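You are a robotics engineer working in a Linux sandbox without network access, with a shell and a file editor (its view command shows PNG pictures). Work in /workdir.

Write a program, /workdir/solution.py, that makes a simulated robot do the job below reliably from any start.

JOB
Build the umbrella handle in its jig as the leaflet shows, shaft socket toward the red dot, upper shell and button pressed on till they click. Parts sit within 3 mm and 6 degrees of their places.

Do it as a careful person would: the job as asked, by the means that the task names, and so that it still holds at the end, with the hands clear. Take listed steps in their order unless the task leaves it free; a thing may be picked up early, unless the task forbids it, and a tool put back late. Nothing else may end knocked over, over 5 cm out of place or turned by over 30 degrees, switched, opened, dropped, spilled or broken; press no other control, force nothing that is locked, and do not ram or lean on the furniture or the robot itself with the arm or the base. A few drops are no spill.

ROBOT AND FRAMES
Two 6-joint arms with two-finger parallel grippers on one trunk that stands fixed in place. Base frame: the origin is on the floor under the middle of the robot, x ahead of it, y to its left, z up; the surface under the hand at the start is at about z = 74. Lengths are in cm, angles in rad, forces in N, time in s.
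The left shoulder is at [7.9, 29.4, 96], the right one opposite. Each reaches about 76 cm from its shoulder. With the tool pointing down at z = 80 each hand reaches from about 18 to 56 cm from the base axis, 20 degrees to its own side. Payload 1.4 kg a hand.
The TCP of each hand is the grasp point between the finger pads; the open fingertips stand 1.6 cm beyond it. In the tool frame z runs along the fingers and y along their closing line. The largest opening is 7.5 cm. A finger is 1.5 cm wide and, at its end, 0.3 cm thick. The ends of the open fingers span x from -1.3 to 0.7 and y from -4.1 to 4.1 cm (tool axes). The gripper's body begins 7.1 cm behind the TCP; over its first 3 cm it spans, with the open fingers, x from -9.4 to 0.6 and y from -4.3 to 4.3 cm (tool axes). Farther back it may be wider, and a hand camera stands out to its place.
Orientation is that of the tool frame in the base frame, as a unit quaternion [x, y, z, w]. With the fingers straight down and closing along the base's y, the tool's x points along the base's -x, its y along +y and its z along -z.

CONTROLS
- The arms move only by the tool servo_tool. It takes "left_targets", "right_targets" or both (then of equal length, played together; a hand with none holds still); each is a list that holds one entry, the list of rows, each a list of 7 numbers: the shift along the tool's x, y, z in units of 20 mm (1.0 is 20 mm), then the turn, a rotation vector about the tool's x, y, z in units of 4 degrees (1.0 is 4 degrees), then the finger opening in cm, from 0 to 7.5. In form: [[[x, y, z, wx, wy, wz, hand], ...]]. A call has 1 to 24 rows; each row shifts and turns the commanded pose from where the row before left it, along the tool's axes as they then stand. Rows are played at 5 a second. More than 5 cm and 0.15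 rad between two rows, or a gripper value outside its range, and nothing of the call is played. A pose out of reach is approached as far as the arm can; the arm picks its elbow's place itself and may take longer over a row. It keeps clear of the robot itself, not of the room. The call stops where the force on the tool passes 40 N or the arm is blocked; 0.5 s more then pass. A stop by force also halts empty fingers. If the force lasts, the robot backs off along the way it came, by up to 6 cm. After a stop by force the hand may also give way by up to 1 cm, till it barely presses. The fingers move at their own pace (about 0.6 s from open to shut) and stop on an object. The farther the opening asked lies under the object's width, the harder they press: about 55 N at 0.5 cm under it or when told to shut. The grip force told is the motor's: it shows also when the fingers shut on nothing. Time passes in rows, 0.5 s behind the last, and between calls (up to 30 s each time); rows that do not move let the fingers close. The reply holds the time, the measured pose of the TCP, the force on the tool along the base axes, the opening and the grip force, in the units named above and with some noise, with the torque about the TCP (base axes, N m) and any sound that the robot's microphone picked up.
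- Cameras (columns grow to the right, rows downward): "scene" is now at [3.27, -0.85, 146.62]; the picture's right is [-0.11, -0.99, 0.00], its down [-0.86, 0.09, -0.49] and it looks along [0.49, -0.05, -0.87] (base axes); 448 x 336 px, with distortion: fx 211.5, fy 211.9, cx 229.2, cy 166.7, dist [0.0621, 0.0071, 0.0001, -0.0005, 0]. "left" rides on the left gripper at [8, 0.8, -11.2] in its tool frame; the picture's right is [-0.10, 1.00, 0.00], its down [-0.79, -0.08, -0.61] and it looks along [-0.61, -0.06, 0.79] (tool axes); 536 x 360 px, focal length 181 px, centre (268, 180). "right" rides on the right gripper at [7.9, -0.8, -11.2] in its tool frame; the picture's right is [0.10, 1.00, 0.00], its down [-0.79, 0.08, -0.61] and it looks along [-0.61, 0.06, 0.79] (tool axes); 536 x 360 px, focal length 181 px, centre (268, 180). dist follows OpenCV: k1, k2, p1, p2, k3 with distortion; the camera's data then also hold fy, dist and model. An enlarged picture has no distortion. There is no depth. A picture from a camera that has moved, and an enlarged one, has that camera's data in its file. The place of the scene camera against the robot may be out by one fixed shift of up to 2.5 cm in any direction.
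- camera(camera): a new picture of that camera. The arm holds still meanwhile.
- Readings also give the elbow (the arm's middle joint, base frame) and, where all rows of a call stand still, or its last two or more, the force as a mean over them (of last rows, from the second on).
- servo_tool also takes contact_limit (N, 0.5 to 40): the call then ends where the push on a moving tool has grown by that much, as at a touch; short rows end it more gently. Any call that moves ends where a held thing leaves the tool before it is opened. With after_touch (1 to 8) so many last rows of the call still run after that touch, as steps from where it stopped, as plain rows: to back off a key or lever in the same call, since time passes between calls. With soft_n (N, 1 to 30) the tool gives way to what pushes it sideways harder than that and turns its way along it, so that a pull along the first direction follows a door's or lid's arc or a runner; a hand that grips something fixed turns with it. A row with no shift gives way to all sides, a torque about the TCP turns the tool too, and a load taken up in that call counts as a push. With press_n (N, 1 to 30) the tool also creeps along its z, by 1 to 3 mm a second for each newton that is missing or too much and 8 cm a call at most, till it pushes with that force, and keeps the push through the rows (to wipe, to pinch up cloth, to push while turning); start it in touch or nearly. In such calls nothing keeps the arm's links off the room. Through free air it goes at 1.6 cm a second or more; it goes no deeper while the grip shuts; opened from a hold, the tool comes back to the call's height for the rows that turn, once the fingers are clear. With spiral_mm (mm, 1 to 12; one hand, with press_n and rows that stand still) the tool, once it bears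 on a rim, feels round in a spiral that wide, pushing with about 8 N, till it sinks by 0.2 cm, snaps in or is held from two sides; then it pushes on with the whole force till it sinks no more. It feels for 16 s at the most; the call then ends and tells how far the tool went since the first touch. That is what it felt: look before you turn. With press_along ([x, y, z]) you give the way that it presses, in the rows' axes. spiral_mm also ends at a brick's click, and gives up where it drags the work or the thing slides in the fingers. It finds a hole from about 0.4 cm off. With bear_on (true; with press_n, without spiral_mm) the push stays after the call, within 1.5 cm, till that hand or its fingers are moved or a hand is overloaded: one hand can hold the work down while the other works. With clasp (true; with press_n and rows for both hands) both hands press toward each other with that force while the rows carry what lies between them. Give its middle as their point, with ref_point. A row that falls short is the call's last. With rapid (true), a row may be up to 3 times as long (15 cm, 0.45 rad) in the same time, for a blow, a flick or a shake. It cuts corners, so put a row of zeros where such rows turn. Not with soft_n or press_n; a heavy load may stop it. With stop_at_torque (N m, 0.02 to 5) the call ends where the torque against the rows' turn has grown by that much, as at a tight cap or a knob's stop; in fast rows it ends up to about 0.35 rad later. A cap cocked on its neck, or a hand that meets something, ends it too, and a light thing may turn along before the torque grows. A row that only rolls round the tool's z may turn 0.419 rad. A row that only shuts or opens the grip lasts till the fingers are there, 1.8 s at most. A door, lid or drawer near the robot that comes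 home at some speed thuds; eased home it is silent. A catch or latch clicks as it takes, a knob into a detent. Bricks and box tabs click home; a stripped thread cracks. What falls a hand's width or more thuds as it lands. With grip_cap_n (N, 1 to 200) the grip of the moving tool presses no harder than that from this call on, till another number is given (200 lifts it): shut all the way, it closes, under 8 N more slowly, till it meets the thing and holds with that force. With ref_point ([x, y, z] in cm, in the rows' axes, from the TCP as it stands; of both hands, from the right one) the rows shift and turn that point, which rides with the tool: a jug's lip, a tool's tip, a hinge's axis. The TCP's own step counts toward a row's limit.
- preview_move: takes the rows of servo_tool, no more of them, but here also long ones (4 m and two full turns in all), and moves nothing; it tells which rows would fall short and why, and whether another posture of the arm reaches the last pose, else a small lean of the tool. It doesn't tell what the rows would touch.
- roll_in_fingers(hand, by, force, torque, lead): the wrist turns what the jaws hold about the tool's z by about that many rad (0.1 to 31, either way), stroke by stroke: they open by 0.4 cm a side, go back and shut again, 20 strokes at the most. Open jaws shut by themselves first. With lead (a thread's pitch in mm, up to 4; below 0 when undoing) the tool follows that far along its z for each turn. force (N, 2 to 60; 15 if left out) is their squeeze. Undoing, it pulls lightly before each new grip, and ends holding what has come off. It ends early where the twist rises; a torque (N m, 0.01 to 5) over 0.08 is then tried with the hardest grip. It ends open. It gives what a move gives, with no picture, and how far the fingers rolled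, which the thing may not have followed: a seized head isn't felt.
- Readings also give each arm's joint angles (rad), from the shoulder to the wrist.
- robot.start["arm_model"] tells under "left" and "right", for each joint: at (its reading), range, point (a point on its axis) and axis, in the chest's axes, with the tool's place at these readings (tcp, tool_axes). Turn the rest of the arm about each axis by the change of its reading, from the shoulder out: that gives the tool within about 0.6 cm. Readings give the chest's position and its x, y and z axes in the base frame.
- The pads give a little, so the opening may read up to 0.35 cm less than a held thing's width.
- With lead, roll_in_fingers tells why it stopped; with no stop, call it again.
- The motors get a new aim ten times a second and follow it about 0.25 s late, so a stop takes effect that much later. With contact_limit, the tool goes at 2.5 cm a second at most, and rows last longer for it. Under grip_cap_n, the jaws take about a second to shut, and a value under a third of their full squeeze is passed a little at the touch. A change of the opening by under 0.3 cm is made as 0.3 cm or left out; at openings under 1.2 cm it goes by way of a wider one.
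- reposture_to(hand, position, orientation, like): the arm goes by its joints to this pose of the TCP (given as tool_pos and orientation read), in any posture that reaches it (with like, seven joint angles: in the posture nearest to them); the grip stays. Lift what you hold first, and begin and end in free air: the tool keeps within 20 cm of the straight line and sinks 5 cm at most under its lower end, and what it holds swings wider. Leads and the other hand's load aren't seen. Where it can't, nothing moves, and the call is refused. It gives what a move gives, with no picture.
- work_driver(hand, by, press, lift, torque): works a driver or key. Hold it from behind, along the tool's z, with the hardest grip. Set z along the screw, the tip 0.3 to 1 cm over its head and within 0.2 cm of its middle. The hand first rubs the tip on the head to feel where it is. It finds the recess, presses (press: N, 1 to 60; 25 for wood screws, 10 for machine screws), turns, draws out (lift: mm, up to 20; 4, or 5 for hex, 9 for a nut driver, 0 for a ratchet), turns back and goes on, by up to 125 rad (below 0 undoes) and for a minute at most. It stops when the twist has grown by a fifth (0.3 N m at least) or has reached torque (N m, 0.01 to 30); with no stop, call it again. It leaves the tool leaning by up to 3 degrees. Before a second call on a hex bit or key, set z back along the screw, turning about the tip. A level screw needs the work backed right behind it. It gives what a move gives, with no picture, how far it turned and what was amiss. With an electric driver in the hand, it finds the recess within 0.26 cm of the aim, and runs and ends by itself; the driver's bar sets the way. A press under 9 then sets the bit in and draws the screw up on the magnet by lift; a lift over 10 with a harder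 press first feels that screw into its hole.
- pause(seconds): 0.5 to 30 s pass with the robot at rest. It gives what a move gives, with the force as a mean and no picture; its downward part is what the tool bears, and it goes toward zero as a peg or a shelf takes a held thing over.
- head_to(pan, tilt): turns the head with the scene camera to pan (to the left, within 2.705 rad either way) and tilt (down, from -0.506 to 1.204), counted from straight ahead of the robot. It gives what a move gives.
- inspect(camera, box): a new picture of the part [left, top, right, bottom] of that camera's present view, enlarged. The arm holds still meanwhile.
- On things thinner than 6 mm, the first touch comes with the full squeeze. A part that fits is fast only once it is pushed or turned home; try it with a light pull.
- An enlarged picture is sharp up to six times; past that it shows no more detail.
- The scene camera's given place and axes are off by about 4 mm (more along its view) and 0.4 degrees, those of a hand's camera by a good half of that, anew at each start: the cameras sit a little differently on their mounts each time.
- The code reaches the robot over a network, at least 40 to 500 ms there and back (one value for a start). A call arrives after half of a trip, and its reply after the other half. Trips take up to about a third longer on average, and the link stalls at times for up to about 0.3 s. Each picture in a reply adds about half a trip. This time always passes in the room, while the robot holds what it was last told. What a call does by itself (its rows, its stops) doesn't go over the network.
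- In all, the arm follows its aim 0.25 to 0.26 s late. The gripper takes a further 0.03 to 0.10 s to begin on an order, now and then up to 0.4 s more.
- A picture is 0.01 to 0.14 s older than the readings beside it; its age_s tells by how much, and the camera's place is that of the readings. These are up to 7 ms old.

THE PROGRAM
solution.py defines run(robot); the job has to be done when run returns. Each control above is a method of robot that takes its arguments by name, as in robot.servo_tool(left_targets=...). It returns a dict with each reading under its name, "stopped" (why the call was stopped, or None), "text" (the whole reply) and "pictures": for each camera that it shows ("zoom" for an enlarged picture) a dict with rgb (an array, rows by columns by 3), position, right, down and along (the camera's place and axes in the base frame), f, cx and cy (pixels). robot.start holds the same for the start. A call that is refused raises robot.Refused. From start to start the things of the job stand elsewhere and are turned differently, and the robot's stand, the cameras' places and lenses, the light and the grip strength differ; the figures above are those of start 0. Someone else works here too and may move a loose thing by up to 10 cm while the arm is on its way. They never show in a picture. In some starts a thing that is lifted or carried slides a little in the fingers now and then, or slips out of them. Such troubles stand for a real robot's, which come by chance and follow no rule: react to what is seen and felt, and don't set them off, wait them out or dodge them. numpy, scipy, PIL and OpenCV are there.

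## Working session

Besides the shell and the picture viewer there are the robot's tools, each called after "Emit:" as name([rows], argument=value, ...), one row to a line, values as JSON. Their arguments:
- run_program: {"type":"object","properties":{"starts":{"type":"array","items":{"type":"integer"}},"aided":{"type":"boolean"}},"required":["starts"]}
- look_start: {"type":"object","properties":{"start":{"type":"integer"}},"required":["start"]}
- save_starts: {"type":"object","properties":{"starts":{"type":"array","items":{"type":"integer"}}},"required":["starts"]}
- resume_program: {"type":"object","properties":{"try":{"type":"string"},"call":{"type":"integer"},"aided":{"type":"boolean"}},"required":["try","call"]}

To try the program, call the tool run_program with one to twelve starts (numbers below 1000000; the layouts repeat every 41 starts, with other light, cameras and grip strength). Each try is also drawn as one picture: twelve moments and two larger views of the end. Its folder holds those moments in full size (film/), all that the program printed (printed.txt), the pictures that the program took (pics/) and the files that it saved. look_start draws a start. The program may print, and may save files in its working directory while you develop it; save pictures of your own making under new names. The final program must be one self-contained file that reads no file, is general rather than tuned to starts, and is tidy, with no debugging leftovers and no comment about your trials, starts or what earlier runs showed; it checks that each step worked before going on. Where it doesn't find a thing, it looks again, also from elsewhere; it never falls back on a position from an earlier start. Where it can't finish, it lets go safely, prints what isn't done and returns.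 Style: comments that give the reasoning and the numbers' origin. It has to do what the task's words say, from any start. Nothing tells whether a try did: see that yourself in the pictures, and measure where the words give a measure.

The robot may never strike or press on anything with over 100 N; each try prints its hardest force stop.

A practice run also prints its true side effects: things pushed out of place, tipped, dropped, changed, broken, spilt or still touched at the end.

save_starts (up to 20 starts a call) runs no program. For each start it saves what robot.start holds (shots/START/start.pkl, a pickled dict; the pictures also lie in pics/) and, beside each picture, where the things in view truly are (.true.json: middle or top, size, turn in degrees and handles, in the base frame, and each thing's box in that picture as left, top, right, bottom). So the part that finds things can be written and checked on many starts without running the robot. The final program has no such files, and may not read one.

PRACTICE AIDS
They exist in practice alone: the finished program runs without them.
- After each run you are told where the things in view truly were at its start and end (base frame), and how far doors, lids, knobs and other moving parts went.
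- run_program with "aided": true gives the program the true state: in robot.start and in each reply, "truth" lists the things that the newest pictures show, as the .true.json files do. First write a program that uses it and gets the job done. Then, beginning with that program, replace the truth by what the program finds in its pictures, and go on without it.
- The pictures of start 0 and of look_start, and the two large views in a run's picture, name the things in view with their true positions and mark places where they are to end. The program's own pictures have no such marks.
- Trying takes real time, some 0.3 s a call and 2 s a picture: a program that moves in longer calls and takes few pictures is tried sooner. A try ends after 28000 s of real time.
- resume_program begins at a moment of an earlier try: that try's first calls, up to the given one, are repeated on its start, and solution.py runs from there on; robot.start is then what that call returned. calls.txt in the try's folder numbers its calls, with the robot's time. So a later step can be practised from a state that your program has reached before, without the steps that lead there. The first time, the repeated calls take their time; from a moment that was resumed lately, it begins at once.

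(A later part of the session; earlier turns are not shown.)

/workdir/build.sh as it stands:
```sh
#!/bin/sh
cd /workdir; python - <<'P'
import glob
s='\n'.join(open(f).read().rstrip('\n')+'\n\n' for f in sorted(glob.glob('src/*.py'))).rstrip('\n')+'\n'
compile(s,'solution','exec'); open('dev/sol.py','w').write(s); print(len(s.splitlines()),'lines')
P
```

Emit:
run_program(starts=[317,311,288,289,292,302,305,314,315,293])

```text
start 317: the program ran to its end; ended at 1334 s after 655 calls; force stops 0; side effects: none; picture: runs/053_start317/film.png
truly, at the start (base frame, cm): blue lower shell middle [41.6, -17.4, 75.2], turned -160.0 degrees; cream shaft socket middle [67.7, -25.9, 75.0], turned -179.0 degrees; white catch middle [54.5, 3.3, 74.5], turned 112.0 degrees; yellow lock block middle [29.8, 1.7, 74.8], turned 174.0 degrees; black strap eye middle [51.2, -12.9, 74.5], turned 86.0 degrees; blue upper shell middle [62.2, -14.8, 75.0], turned 61.0 degrees; red button middle [37.0, -4.2, 74.6], turned -44.0 degrees
truly, at the end (base frame, cm): blue lower shell middle [51.3, -3.2, 76.2], turned -45.0 degrees; cream shaft socket middle [54.0, -5.8, 76.4], turned -46.0 degrees; white catch middle [51.5, -3.3, 76.8], turned -44.0 degrees; yellow lock block middle [49.6, -1.4, 76.2], turned 135.0 degrees; black strap eye middle [47.8, 0.4, 75.9], turned -45.0 degrees; blue upper shell middle [51.3, -3.2, 77.4], turned -45.0 degrees; red button middle [51.1, -3.0, 78.6], turned 104.0 degrees
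truly, parts that move: small brown carton left bottom flap turns from 90 (shut) to 0 (open) degrees: 0 at the start, 0 to 0 on the way, 0 at the end; small brown carton front bottom flap turns from 90 (shut) to 0 (open) degrees: 0 at the start, 0 to 0 on the way, 0 at the end; small brown carton left wall turns from 90 (shut) to 0 (open) degrees: 2 at the start, 2 to 2 on the way, 2 at the end; small brown carton left top flap turns from 90 (shut) to 0 (open) degrees: 0 at the start, 0 to 0 on the way, 0 at the end
The handle is built.
calls 655 clock 1334 real 1633 cpu 112

start 311: the program ran to its end; ended at 1230 s after 676 calls; force stops 0; side effects: none; picture: runs/053_start311/film.png
truly, at the start (base frame, cm): blue lower shell middle [44.1, -12.1, 75.2], turned -127.0 degrees; cream shaft socket middle [42.9, 8.1, 75.0], turned -153.0 degrees; white catch middle [57.6, -30.0, 74.5], turned -117.0 degrees; yellow lock block middle [37.0, -4.4, 74.8], turned -49.0 degrees; black strap eye middle [39.7, -0.2, 74.5], turned -139.0 degrees; blue upper shell middle [49.0, -19.9, 75.0], turned -152.0 degrees; red button middle [63.5, -26.2, 74.6], turned 65.0 degrees; blue parts box middle [66.5, -41.0, 76.0], turned -41.0 degrees; yellow parts box middle [73.5, -33.9, 76.0], turned -48.0 degrees; leaflet middle [67.7, 12.0, 87.3], turned -47.0 degrees
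truly, at the end (base frame, cm): blue lower shell middle [51.3, -3.2, 76.2], turned -45.0 degrees; cream shaft socket middle [54.0, -6.0, 76.4], turned -45.0 degrees; yellow lock block middle [49.5, -1.5, 76.2], turned -45.0 degrees; black strap eye middle [47.8, 0.3, 75.9], turned -46.0 degrees; blue upper shell middle [51.3, -3.2, 77.4], turned -45.0 degrees; red button middle [51.0, -3.0, 78.6], turned 72.0 degrees
truly, parts that move: small brown carton left bottom flap turns from 90 (shut) to 0 (open) degrees: 0 at the start, 0 to 0 on the way, 0 at the end; small brown carton front bottom flap turns from 90 (shut) to 0 (open) degrees: 0 at the start, 0 to 0 on the way, 0 at the end; small brown carton left wall turns from 90 (shut) to 0 (open) degrees: 2 at the start, 2 to 2 on the way, 2 at the end; small brown carton left top flap turns from 90 (shut) to 0 (open) degrees: 0 at the start, 0 to 0 on the way, 0 at the end
The handle is built.
calls 676 clock 1230 real 1599 cpu 118

start 288: the program ran to its end; ended at 1045 s after 659 calls; force stops 0; side effects: none; picture: runs/053_start288/film.png
truly, at the start (base frame, cm): blue lower shell middle [39.1, -4.7, 75.2], turned 174.0 degrees; cream shaft socket middle [38.0, 8.9, 75.0], turned 22.0 degrees; white catch middle [44.3, -17.9, 74.5], turned 17.0 degrees; yellow lock block middle [52.4, -12.6, 74.8], turned -56.0 degrees; black strap eye middle [31.4, 6.6, 74.5], turned 139.0 degrees; blue upper shell middle [54.1, -21.6, 75.0], turned 130.0 degrees; red button middle [66.2, -19.0, 74.6], turned 34.0 degrees; leaflet middle [66.4, 12.4, 87.3], turned -43.0 degrees; blue parts box middle [66.5, -33.9, 76.0], turned -41.0 degrees
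truly, at the end (base frame, cm): blue lower shell middle [51.2, 3.8, 76.2], turned -45.0 degrees; cream shaft socket middle [53.9, 1.3, 76.4], turned -45.0 degrees; white catch middle [51.4, 3.7, 76.8], turned -46.0 degrees; black strap eye middle [47.7, 7.4, 75.9], turned -45.0 degrees; blue upper shell middle [51.2, 3.8, 77.4], turned -44.0 degrees; red button middle [51.0, 4.1, 78.6], turned 30.0 degrees
truly, parts that move: small brown carton left bottom flap turns from 90 (shut) to 0 (open) degrees: 0 at the start, 0 to 0 on the way, 0 at the end; small brown carton front bottom flap turns from 90 (shut) to 0 (open) degrees: 0 at the start, 0 to 0 on the way, 0 at the end; small brown carton left wall turns from 90 (shut) to 0 (open) degrees: 2 at the start, 2 to 2 on the way, 2 at the end; small brown carton left top flap turns from 90 (shut) to 0 (open) degrees: 0 at the start, 0 to 0 on the way, 0 at the end
The handle is built.
calls 659 clock 1045 real 1407 cpu 108

start 289: the program ran to its end; ended at 1130 s after 607 calls; force stops 0; side effects: none; picture: runs/053_start289/film.png
truly, at the start (base frame, cm): blue lower shell middle [33.1, 6.6, 75.2], turned 48.0 degrees; cream shaft socket middle [42.5, -4.3, 75.0], turned -16.0 degrees; white catch middle [42.3, 3.4, 74.5], turned 40.0 degrees; yellow lock block middle [50.2, -10.7, 74.8], turned -32.0 degrees; black strap eye middle [40.4, 13.1, 74.5], turned 140.0 degrees; blue upper shell middle [58.4, -23.3, 75.0], turned 138.0 degrees; red button middle [54.2, -8.1, 74.6], turned 32.0 degrees; blue parts box middle [66.5, -33.9, 76.0], turned -41.0 degrees; leaflet middle [71.8, 15.7, 87.3], turned -46.0 degrees; yellow parts box middle [73.5, -26.9, 76.0], turned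 -48.0 degrees
truly, at the end (base frame, cm): blue lower shell middle [51.2, 3.9, 76.2], turned -45.0 degrees; cream shaft socket middle [53.9, 1.3, 76.4], turned -45.0 degrees; white catch middle [51.4, 3.8, 76.8], turned -45.0 degrees; yellow lock block middle [49.5, 5.7, 76.2], turned -45.0 degrees; black strap eye middle [47.7, 7.4, 75.9], turned -45.0 degrees; blue upper shell middle [51.2, 3.9, 77.4], turned -45.0 degrees; red button middle [51.0, 4.1, 78.6], turned 28.0 degrees
truly, parts that move: light switch rocker turns from -7 (shut) to 7 (open) degrees: 7 at the start, 7 to 7 on the way, 7 at the end; small brown carton left bottom flap turns from 90 (shut) to 0 (open) degrees: 0 at the start, 0 to 0 on the way, 0 at the end; small brown carton front bottom flap turns from 90 (shut) to 0 (open) degrees: 0 at the start, 0 to 0 on the way, 0 at the end; small brown carton left wall turns from 90 (shut) to 0 (open) degrees: 2 at the start, 2 to 2 on the way, 2 at the end; small brown carton left top flap turns from 90 (shut) to 0 (open) degrees: 0 at the start, 0 to 0 on the way, 0 at the end
upper shell: the upper shell lies the other way round
The handle is built.
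calls 607 clock 1130 real 1458 cpu 98

start 292: the program ran to its end; ended at 979 s after 584 calls; force stops 0; side effects: none; picture: runs/053_start292/film.png
truly, at the start (base frame, cm): blue lower shell middle [27.2, 8.5, 75.2], turned 47.0 degrees; cream shaft socket middle [42.8, 22.5, 75.0], turned 38.0 degrees; white catch middle [37.3, -6.2, 74.5], turned -54.0 degrees; yellow lock block middle [64.5, 0.9, 74.8], turned 29.0 degrees; black strap eye middle [38.2, 2.3, 74.5], turned -40.0 degrees; blue upper shell middle [51.4, -7.7, 75.0], turned 103.0 degrees; red button middle [29.0, 18.2, 74.6], turned 170.0 degrees; blue parts box middle [62.9, -30.4, 76.0], turned -41.0 degrees; yellow parts box middle [70.0, -23.3, 76.0], turned -48.0 degrees
truly, at the end (base frame, cm): blue lower shell middle [47.8, 7.4, 76.2], turned -45.0 degrees; cream shaft socket middle [50.5, 4.8, 76.4], turned -45.0 degrees; white catch middle [47.9, 7.3, 76.8], turned -44.0 degrees; yellow lock block middle [46.0, 9.2, 76.2], turned 135.0 degrees; black strap eye middle [44.3, 10.9, 75.9], turned -45.0 degrees; blue upper shell middle [47.8, 7.4, 77.4], turned -45.0 degrees; red button middle [47.5, 7.7, 78.6], turned -139.0 degrees
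truly, parts that move: small brown carton left bottom flap turns from 90 (shut) to 0 (open) degrees: 0 at the start, 0 to 0 on the way, 0 at the end; small brown carton front bottom flap turns from 90 (shut) to 0 (open) degrees: 0 at the start, 0 to 0 on the way, 0 at the end; small brown carton left wall turns from 90 (shut) to 0 (open) degrees: 2 at the start, 2 to 2 on the way, 2 at the end; small brown carton left top flap turns from 90 (shut) to 0 (open) degrees: 0 at the start, 0 to 0 on the way, 0 at the end
The handle is built.
calls 584 clock 979 real 1308 cpu 99

start 302: the program ran to its end; ended at 881 s after 620 calls; force stops 0; side effects: none; picture: runs/053_start302/film.png
truly, at the start (base frame, cm): blue lower shell middle [27.4, 6.8, 75.2], turned 152.0 degrees; cream shaft socket middle [49.5, 17.7, 75.0], turned 75.0 degrees; white catch middle [40.2, -15.5, 74.5], turned -60.0 degrees; yellow lock block middle [32.2, 20.8, 74.8], turned -43.0 degrees; black strap eye middle [39.7, -3.2, 74.5], turned -165.0 degrees; blue upper shell middle [49.9, -4.9, 75.0], turned -37.0 degrees; red button middle [30.3, 15.5, 74.6], turned -137.0 degrees; leaflet middle [61.7, 25.6, 87.3], turned -47.0 degrees; blue parts box middle [59.4, -26.9, 76.0], turned -41.0 degrees
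truly, at the end (base frame, cm): blue lower shell middle [44.2, 11.0, 76.2], turned -45.0 degrees; cream shaft socket middle [46.8, 8.4, 76.4], turned -45.0 degrees; white catch middle [44.3, 10.9, 76.8], turned -43.0 degrees; yellow lock block middle [42.4, 12.8, 76.2], turned -45.0 degrees; black strap eye middle [40.7, 14.5, 75.9], turned -45.0 degrees; blue upper shell middle [44.2, 11.0, 77.4], turned -45.0 degrees; red button middle [44.0, 11.2, 78.6], turned -131.0 degrees
truly, parts that move: small brown carton left bottom flap turns from 90 (shut) to 0 (open) degrees: 0 at the start, 0 to 0 on the way, 0 at the end; small brown carton left wall turns from 90 (shut) to 0 (open) degrees: 2 at the start, 2 to 2 on the way, 2 at the end; small brown carton front bottom flap turns from 90 (shut) to 0 (open) degrees: 0 at the start, 0 to 0 on the way, 0 at the end; small brown carton left top flap turns from 90 (shut) to 0 (open) degrees: 0 at the start, 0 to 0 on the way, 0 at the end
The handle is built.
calls 620 clock 881 real 1291 cpu 106

start 305: the program ran to its end; ended at 983 s after 648 calls; force stops 0; side effects: none; picture: runs/053_start305/film.png
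truly, at the start (base frame, cm): blue lower shell middle [41.7, 18.9, 75.2], turned 23.0 degrees; cream shaft socket middle [38.9, 7.5, 75.0], turned 62.0 degrees; white catch middle [72.8, -9.0, 74.5], turned 39.0 degrees; yellow lock block middle [24.8, 0.1, 74.8], turned 159.0 degrees; black strap eye middle [37.5, -0.9, 74.5], turned -42.0 degrees; blue upper shell middle [56.0, -11.0, 75.0], turned -115.0 degrees; red button middle [51.0, 15.0, 74.6], turned 40.0 degrees; leaflet middle [69.7, 15.0, 87.3], turned -44.0 degrees
truly, at the end (base frame, cm): blue lower shell middle [51.3, 3.8, 76.2], turned -45.0 degrees; cream shaft socket middle [53.9, 1.1, 76.4], turned -45.0 degrees; yellow lock block middle [49.5, 5.6, 76.2], turned 135.0 degrees; black strap eye middle [47.8, 7.4, 75.9], turned -45.0 degrees; blue upper shell middle [51.3, 3.8, 77.4], turned -45.0 degrees; red button middle [51.1, 4.0, 78.6], turned 16.0 degrees
truly, parts that move: light switch rocker turns from -7 (shut) to 7 (open) degrees: 7 at the start, 7 to 7 on the way, 7 at the end; small brown carton left bottom flap turns from 90 (shut) to 0 (open) degrees: 0 at the start, 0 to 0 on the way, 0 at the end; small brown carton front bottom flap turns from 90 (shut) to 0 (open) degrees: 0 at the start, 0 to 0 on the way, 0 at the end; small brown carton left wall turns from 90 (shut) to 0 (open) degrees: 2 at the start, 2 to 2 on the way, 2 at the end; small brown carton left top flap turns from 90 (shut) to 0 (open) degrees: 0 at the start, 0 to 0 on the way, 0 at the end
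The handle is built.
calls 648 clock 983 real 1347 cpu 106

start 314: the program ran to its end; ended at 994 s after 578 calls; force stops 0; side effects: none; picture: runs/053_start314/film.png
truly, at the start (base frame, cm): blue lower shell middle [35.9, 15.4, 75.2], turned -162.0 degrees; cream shaft socket middle [47.5, -11.9, 75.0], turned 31.0 degrees; white catch middle [40.1, 4.8, 74.5], turned 90.0 degrees; yellow lock block middle [21.6, 6.2, 74.8], turned -85.0 degrees; black strap eye middle [27.4, 1.6, 74.5], turned -128.0 degrees; blue upper shell middle [43.3, -4.9, 75.0], turned 48.0 degrees; red button middle [31.5, -4.3, 74.6], turned 38.0 degrees; leaflet middle [64.7, 22.1, 87.3], turned -46.0 degrees; blue parts box middle [62.9, -30.4, 76.0], turned -41.0 degrees
truly, at the end (base frame, cm): blue lower shell middle [47.7, 7.4, 76.2], turned -45.0 degrees; cream shaft socket middle [50.3, 4.8, 76.4], turned -45.0 degrees; white catch middle [47.9, 7.3, 76.8], turned -44.0 degrees; yellow lock block middle [46.0, 9.1, 76.2], turned -45.0 degrees; black strap eye middle [44.2, 11.0, 75.9], turned -46.0 degrees; blue upper shell middle [47.7, 7.4, 77.4], turned -45.0 degrees; red button middle [47.5, 7.6, 78.6], turned 103.0 degrees
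truly, parts that move: small brown carton left bottom flap turns from 90 (shut) to 0 (open) degrees: 0 at the start, 0 to 0 on the way, 0 at the end; small brown carton front bottom flap turns from 90 (shut) to 0 (open) degrees: 0 at the start, 0 to 0 on the way, 0 at the end; small brown carton left wall turns from 90 (shut) to 0 (open) degrees: 2 at the start, 2 to 2 on the way, 2 at the end; small brown carton left top flap turns from 90 (shut) to 0 (open) degrees: 0 at the start, 0 to 0 on the way, 0 at the end
shaft socket: the shaft socket is not where it was
The handle is built.
calls 578 clock 994 real 1294 cpu 111

start 315: the program ran to its end; ended at 1076 s after 613 calls; force stops 0; side effects: none; picture: runs/053_start315/film.png
truly, at the start (base frame, cm): blue lower shell middle [36.1, 12.6, 75.2], turned 162.0 degrees; cream shaft socket middle [45.3, -18.0, 75.0], turned 18.0 degrees; steel spring middle [33.0, -3.0, 74.4], turned -133.0 degrees; white catch middle [55.7, -11.5, 74.5], turned -104.0 degrees; yellow lock block middle [42.1, 15.7, 74.8], turned 158.0 degrees; black strap eye middle [61.7, -17.0, 74.5], turned 105.0 degrees; blue upper shell middle [40.5, -2.1, 75.0], turned -65.0 degrees; red button middle [47.5, -9.1, 74.6], turned -102.0 degrees; leaflet middle [65.7, 13.6, 87.3], turned -53.0 degrees; blue parts box middle [66.5, -33.9, 76.0], turned -41.0 degrees
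truly, at the end (base frame, cm): blue lower shell middle [51.3, 3.9, 76.2], turned -45.0 degrees; cream shaft socket middle [53.9, 1.4, 76.4], turned -45.0 degrees; steel spring middle [51.1, 4.2, 75.8], turned 79.0 degrees; yellow lock block middle [49.5, 5.7, 76.2], turned 135.0 degrees; black strap eye middle [47.8, 7.5, 75.9], turned -45.0 degrees; blue upper shell middle [51.3, 3.9, 77.4], turned -45.0 degrees; red button middle [51.0, 4.2, 78.6], turned -96.0 degrees
truly, parts that move: light switch rocker turns from -7 (shut) to 7 (open) degrees: 7 at the start, 7 to 7 on the way, 7 at the end; small brown carton left bottom flap turns from 90 (shut) to 0 (open) degrees: 0 at the start, 0 to 0 on the way, 0 at the end; small brown carton front bottom flap turns from 90 (shut) to 0 (open) degrees: 0 at the start, 0 to 0 on the way, 0 at the end; small brown carton left wall turns from 90 (shut) to 0 (open) degrees: 2 at the start, 2 to 2 on the way, 2 at the end; small brown carton left top flap turns from 90 (shut) to 0 (open) degrees: 0 at the start, 0 to 0 on the way, 0 at the end
catch: the catch is not where it was
The handle is built.
calls 613 clock 1076 real 1400 cpu 107

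start 293: the program ran to its end; ended at 923 s after 524 calls; force stops 0; side effects: none; picture: runs/053_start293/film.png
truly, at the start (base frame, cm): blue lower shell middle [48.2, 19.2, 75.2], turned -168.0 degrees; cream shaft socket middle [29.7, 23.6, 75.0], turned 55.0 degrees; steel spring middle [43.9, -14.6, 74.4], turned -161.0 degrees; white catch middle [21.6, -11.7, 74.5], turned 51.0 degrees; yellow lock block middle [34.0, 13.2, 74.8], turned -83.0 degrees; black strap eye middle [42.5, -8.7, 74.5], turned -35.0 degrees; blue upper shell middle [34.7, 4.6, 75.0], turned -76.0 degrees; red button middle [29.4, -5.2, 74.6], turned -159.0 degrees; blue parts box middle [28.0, -31.0, 76.0], turned -86.0 degrees; yellow parts box middle [38.0, -31.0, 76.0], turned -93.0 degrees; green parts box middle [48.0, -31.0, 76.0], turned -88.0 degrees; leaflet middle [65.6, 0.2, 87.3], turned -90.0 degrees
truly, at the end (base frame, cm): blue lower shell middle [44.0, 6.5, 76.2], turned -90.0 degrees; cream shaft socket middle [44.0, 2.7, 76.4], turned -90.0 degrees; steel spring middle [44.0, 6.8, 75.8], turned -154.0 degrees; white catch middle [44.0, 6.3, 76.8], turned -93.0 degrees; yellow lock block middle [44.0, 9.0, 76.2], turned 90.0 degrees; black strap eye middle [44.0, 11.5, 75.9], turned -90.0 degrees; blue upper shell middle [44.0, 6.5, 77.4], turned -91.0 degrees; red button middle [44.0, 6.8, 78.6], turned -121.0 degrees; small brown carton left bottom flap middle [29.0, -51.5, 74.9], turned to 0.0 degrees (shut 90.0, open 0.0); small brown carton front bottom flap middle [28.6, -55.0, 74.2], turned to 0.0 degrees (shut 90.0, open 0.0); blue parts box middle [28.0, -31.0, 76.0], turned -86.0 degrees; small brown carton left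 wall middle [38.0, -51.5, 74.9], turned to 2.0 degrees (shut 90.0, open 0.0); small brown carton back bottom flap middle [28.6, -72.0, 75.2], turned to 0.0 degrees (shut 90.0, open 0.0); yellow parts box middle [38.0, -31.0, 76.0], turned -93.0 degrees; small brown carton back wall middle [38.0, -72.0, 75.2], turned to 178.0 degrees (shut 90.0, open 0.0); small brown carton left top flap middle [47.0, -51.5, 74.9], turned to 0.0 degrees (shut 90.0, open 0.0)
truly, parts that move: small brown carton left bottom flap turns from 90 (shut) to 0 (open) degrees: 0 at the start, 0 to 0 on the way, 0 at the end; small brown carton left wall turns from 90 (shut) to 0 (open) degrees: 2 at the start, 2 to 2 on the way, 2 at the end; small brown carton front bottom flap turns from 90 (shut) to 0 (open) degrees: 0 at the start, 0 to 0 on the way, 0 at the end; small brown carton left top flap turns from 90 (shut) to 0 (open) degrees: 0 at the start, 0 to 0 on the way, 0 at the end; small brown carton back bottom flap turns from 90 (shut) to 0 (open) degrees: 0 at the start, 0 to 0 on the way, 0 at the end; small brown carton back wall turns from 90 (shut) to 0 (open) degrees: 178 at the start, 178 to 178 on the way, 178 at the end; small brown carton front top flap turns from 90 (shut) to 0 (open) degrees: 0 at the start, 0 to 0 on the way, 0 at the end
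lock block: the lock block is not where it was
The handle is built.
calls 524 clock 923 real 1280 cpu 92
```

```bash
cd /workdir; ls runs | tail -15; grep -h "leant" runs/053_*/log.txt | cut -c1-250; ./build.sh; awk 'length>120' dev/sol.py | head; wc -l dev/sol.py; du -sh /workdir
```

```text
051_start304
051_start307
051_start312
051_start317
052_start317
053_start288
053_start289
053_start292
053_start293
053_start302
053_start305
053_start311
053_start314
053_start315
053_start317
2617 lines
2617 dev/sol.py
18G	/workdir
```

```bash
cd /workdir; ls runs/053_start317; grep -c "" runs/053_*/log.txt; grep -hi "lean" runs/053_*/log.txt | cut -c1-250 | head; cat dev/hooks.py | head -80; du -sh * | sort -h | tail; df -h . | tail -1
```

```text
calls.txt
ck_0_52.pkl
ck_1_144.pkl
ck_2_236.pkl
ck_3_332.pkl
ck_4_382.pkl
ck_5_426.pkl
ck_6_525.pkl
ck_7_603.pkl
film
film.png
log.txt
ov
pics
printed.txt
solution.py
runs/053_start288/log.txt:989
runs/053_start289/log.txt:996
runs/053_start292/log.txt:923
runs/053_start293/log.txt:890
runs/053_start302/log.txt:1069
runs/053_start305/log.txt:982
runs/053_start311/log.txt:1050
runs/053_start314/log.txt:922
runs/053_start315/log.txt:952
runs/053_start317/log.txt:1000

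# ======================= DEBUG HOOKS (development only) =======================
import sys as _sys, time as _time, traceback as _tb, pickle as _pk, os as _os
np.set_printoptions(precision=3, suppress=True, linewidth=220)
_LOG = open('log.txt', 'w')
_S = dict(n=0, calls=0, clock=0.0, truth={}, reply=None, img=0)
_os.makedirs('ov', exist_ok=True)
def _log(*a):
    print(f"[{_S['calls']:4d} {_S['clock']:7.1f}]", *a, file=_LOG); _LOG.flush()
class _Proxy:
    def __init__(s, r): s._r = r; s.start = r.start; s.Refused = r.Refused
    def __getattr__(s, name):
        f = getattr(s._r, name)
        def g(**k):
            rep = f(**k); _S['calls'] += 1; _S['reply'] = rep
            _S['clock'] = rep.get('clock', _S['clock'])
            if rep.get('truth'):
                tr = rep['truth']
                _S['truth'].update(tr if isinstance(tr, dict) else {t['name']: t for t in tr})
            if name != 'inspect':
                opt = {a: b for a, b in k.items() if 'targets' not in a}
                side = 'left' if 'left_targets' in k else 'right'
                extra = [l for l in rep['text'].splitlines() if any(w in l.lower() for w in ('sound', 'click', 'thud', 'stop', 'short', 'slid', 'left the', 'heard', 'crack', 'lean'))]
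                if opt or rep['stopped'] or extra or _S.get('verbose'):
                    _log('   ', name, side, opt, 'STOP' if rep['stopped'] else '', rep['stopped'] or '', extra, 'pos', rep.get(side + '_tool_pos'), 'F', rep.get(side + '_mean force', rep.get(side + '_ft_force')), 'gap', rep.get(side + '_finger_gap'), rep.get(side + '_gripper_force'))
            return rep
        return g
def _bgr(pic, g=180): return np.ascontiguousarray(np.clip(pic.colours * np.array([1.05, 1, .82]) * g, 0, 255).astype(np.uint8)[:, :, ::-1])
def _crop(pic, shape, T, T0, others=(), size=360, txt='', pad=1.35):
    c = pic.project(apply(T, shape.middle)); r = pad * shape.radius * pic.f / T[2, 3] + 6; s = size / (2 * r)
    A = np.array([[s, 0, size / 2 - s * c[0]], [0, s, size / 2 - s * c[1]]]); im = cv2.warpAffine(_bgr(pic), A, (size, size), flags=cv2.INTER_CUBIC)
    e = Edges(pic, shape, T, others)
    for (u, v), o in zip(e.pixels * s + A[:, 2], e.outline): cv2.circle(im, (int(round(u)), int(round(v))), 1 if size > 500 else 0, (0, 255, 0) if o else (255, 0, 255), -1)
    for i, t in enumerate(txt.split('\n')): cv2.putText(im, t, (2, 12 + 14 * i), 0, 0.42, (0, 255, 255), 1)
    return im
def _truth(part):
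    for n, t in _S['truth'].items():
        if part.name in n: return t
def _terr(thing):
    t = _truth(thing.part)
    if not t: return ''
    c = apply(thing.pose, thing.part.corners); m = (c.min(0) + c.max(0)) / 2
    return f"est-true {m - t['centre']}"
_search_near = search_near
def search_near(picture, part, expected, covariance, slack, others=()):
    fit = _search_near(picture, part, expected, covariance, slack, others); _S['fit'] = (fit, expected, covariance + slack, others); return fit
_observe = Room.observe
def _obs(self, camera, picture, thing, *a, **k):
    _S['fit'] = None
    good = _observe(self, camera, picture, thing, *a, **k)
    if _S['fit'] is None:
        _log('observe', camera.name, thing.part.name, 'no picture'); return good
    fit, exp, cov, others = _S['fit']; off = between(exp, fit.pose); _S['img'] += 1
    m = off @ np.linalg.solve(cov, off)
    _log(f"#{_S['img']:03d} {camera.name:5s} {thing.part.name:12s} {'ok ' if good else 'BAD'} sup {fit.support:.2f} col {fit.colour:.2f} share {fit.share:.2f} chi {m:5.1f} d {fit.pose[2,3]:.0f} off {off[:3]} {np.degrees(off[3:]).round(1)}", _terr(thing) if _S.get('terr') else '')
    name = f"ov/{_S['img']:03d}"
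    cv2.imwrite(name + '.jpg', _crop(picture, thing.part, fit.pose, exp, others, txt=f"#{_S['img']} {camera.name} {thing.part.name} {'ok' if good else 'BAD'}\nsup {fit.support:.2f} col {fit.colour:.2f} chi {m:.0f}"), [1, 92])
    names = {id(v): k for k, v in globals().items() if isinstance(v, Shape)}; names.update({id(v): k for k, v in FINGERS.items()})
    _pk.dump(dict(col=np.float16(picture.colours), f=picture.f, c=picture.centre, part=names[id(thing.part)], exp=exp, cov=cov, fit=fit.pose, cam=camera.pose, camname=camera.name, good=good,
                  others=[(names[id(s)], w) for s, w in others], truth=dict(_S['truth'])), open(name + '.pkl', 'wb'))
    return good
Room.observe = _obs
_watch = Job.watch
def _wt(self, arm, step):
    r = _watch(self, arm, step); T = inverse(self.room.seat_of(step)) @ self.things[step.part].pose
    _log('   watch rel', T[:3, 3], np.degrees(rot_vector(T[:3, :3])).round(1)); return r
Job.watch = _wt
def _wrap(cls, name, show=lambda *a, **k: ''):
    f = getattr(cls, name, None)
    if f is None: return
    def g(*a, **k):
        _log('>>', name, show(*a, **k)); t0 = _time.process_time()
        try: r = f(*a, **k)
        except Trouble as e:
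            _log('<< TROUBLE in', name, e); raise
        except Lost: raise
        except Exception:
            if name == 'build': _log(_tb.format_exc())
            raise
        if isinstance(r, (bool, np.bool_)): _log('<<', name, r)
4.0K	res.sh
4.0K	sm.sh
140K	solution.py
156K	src
760K	dev
804K	start0
1.4M	bak
3.3M	tmp
94M	shots
18G	runs
/dev/vda        252G   20G   63G  24% /
```

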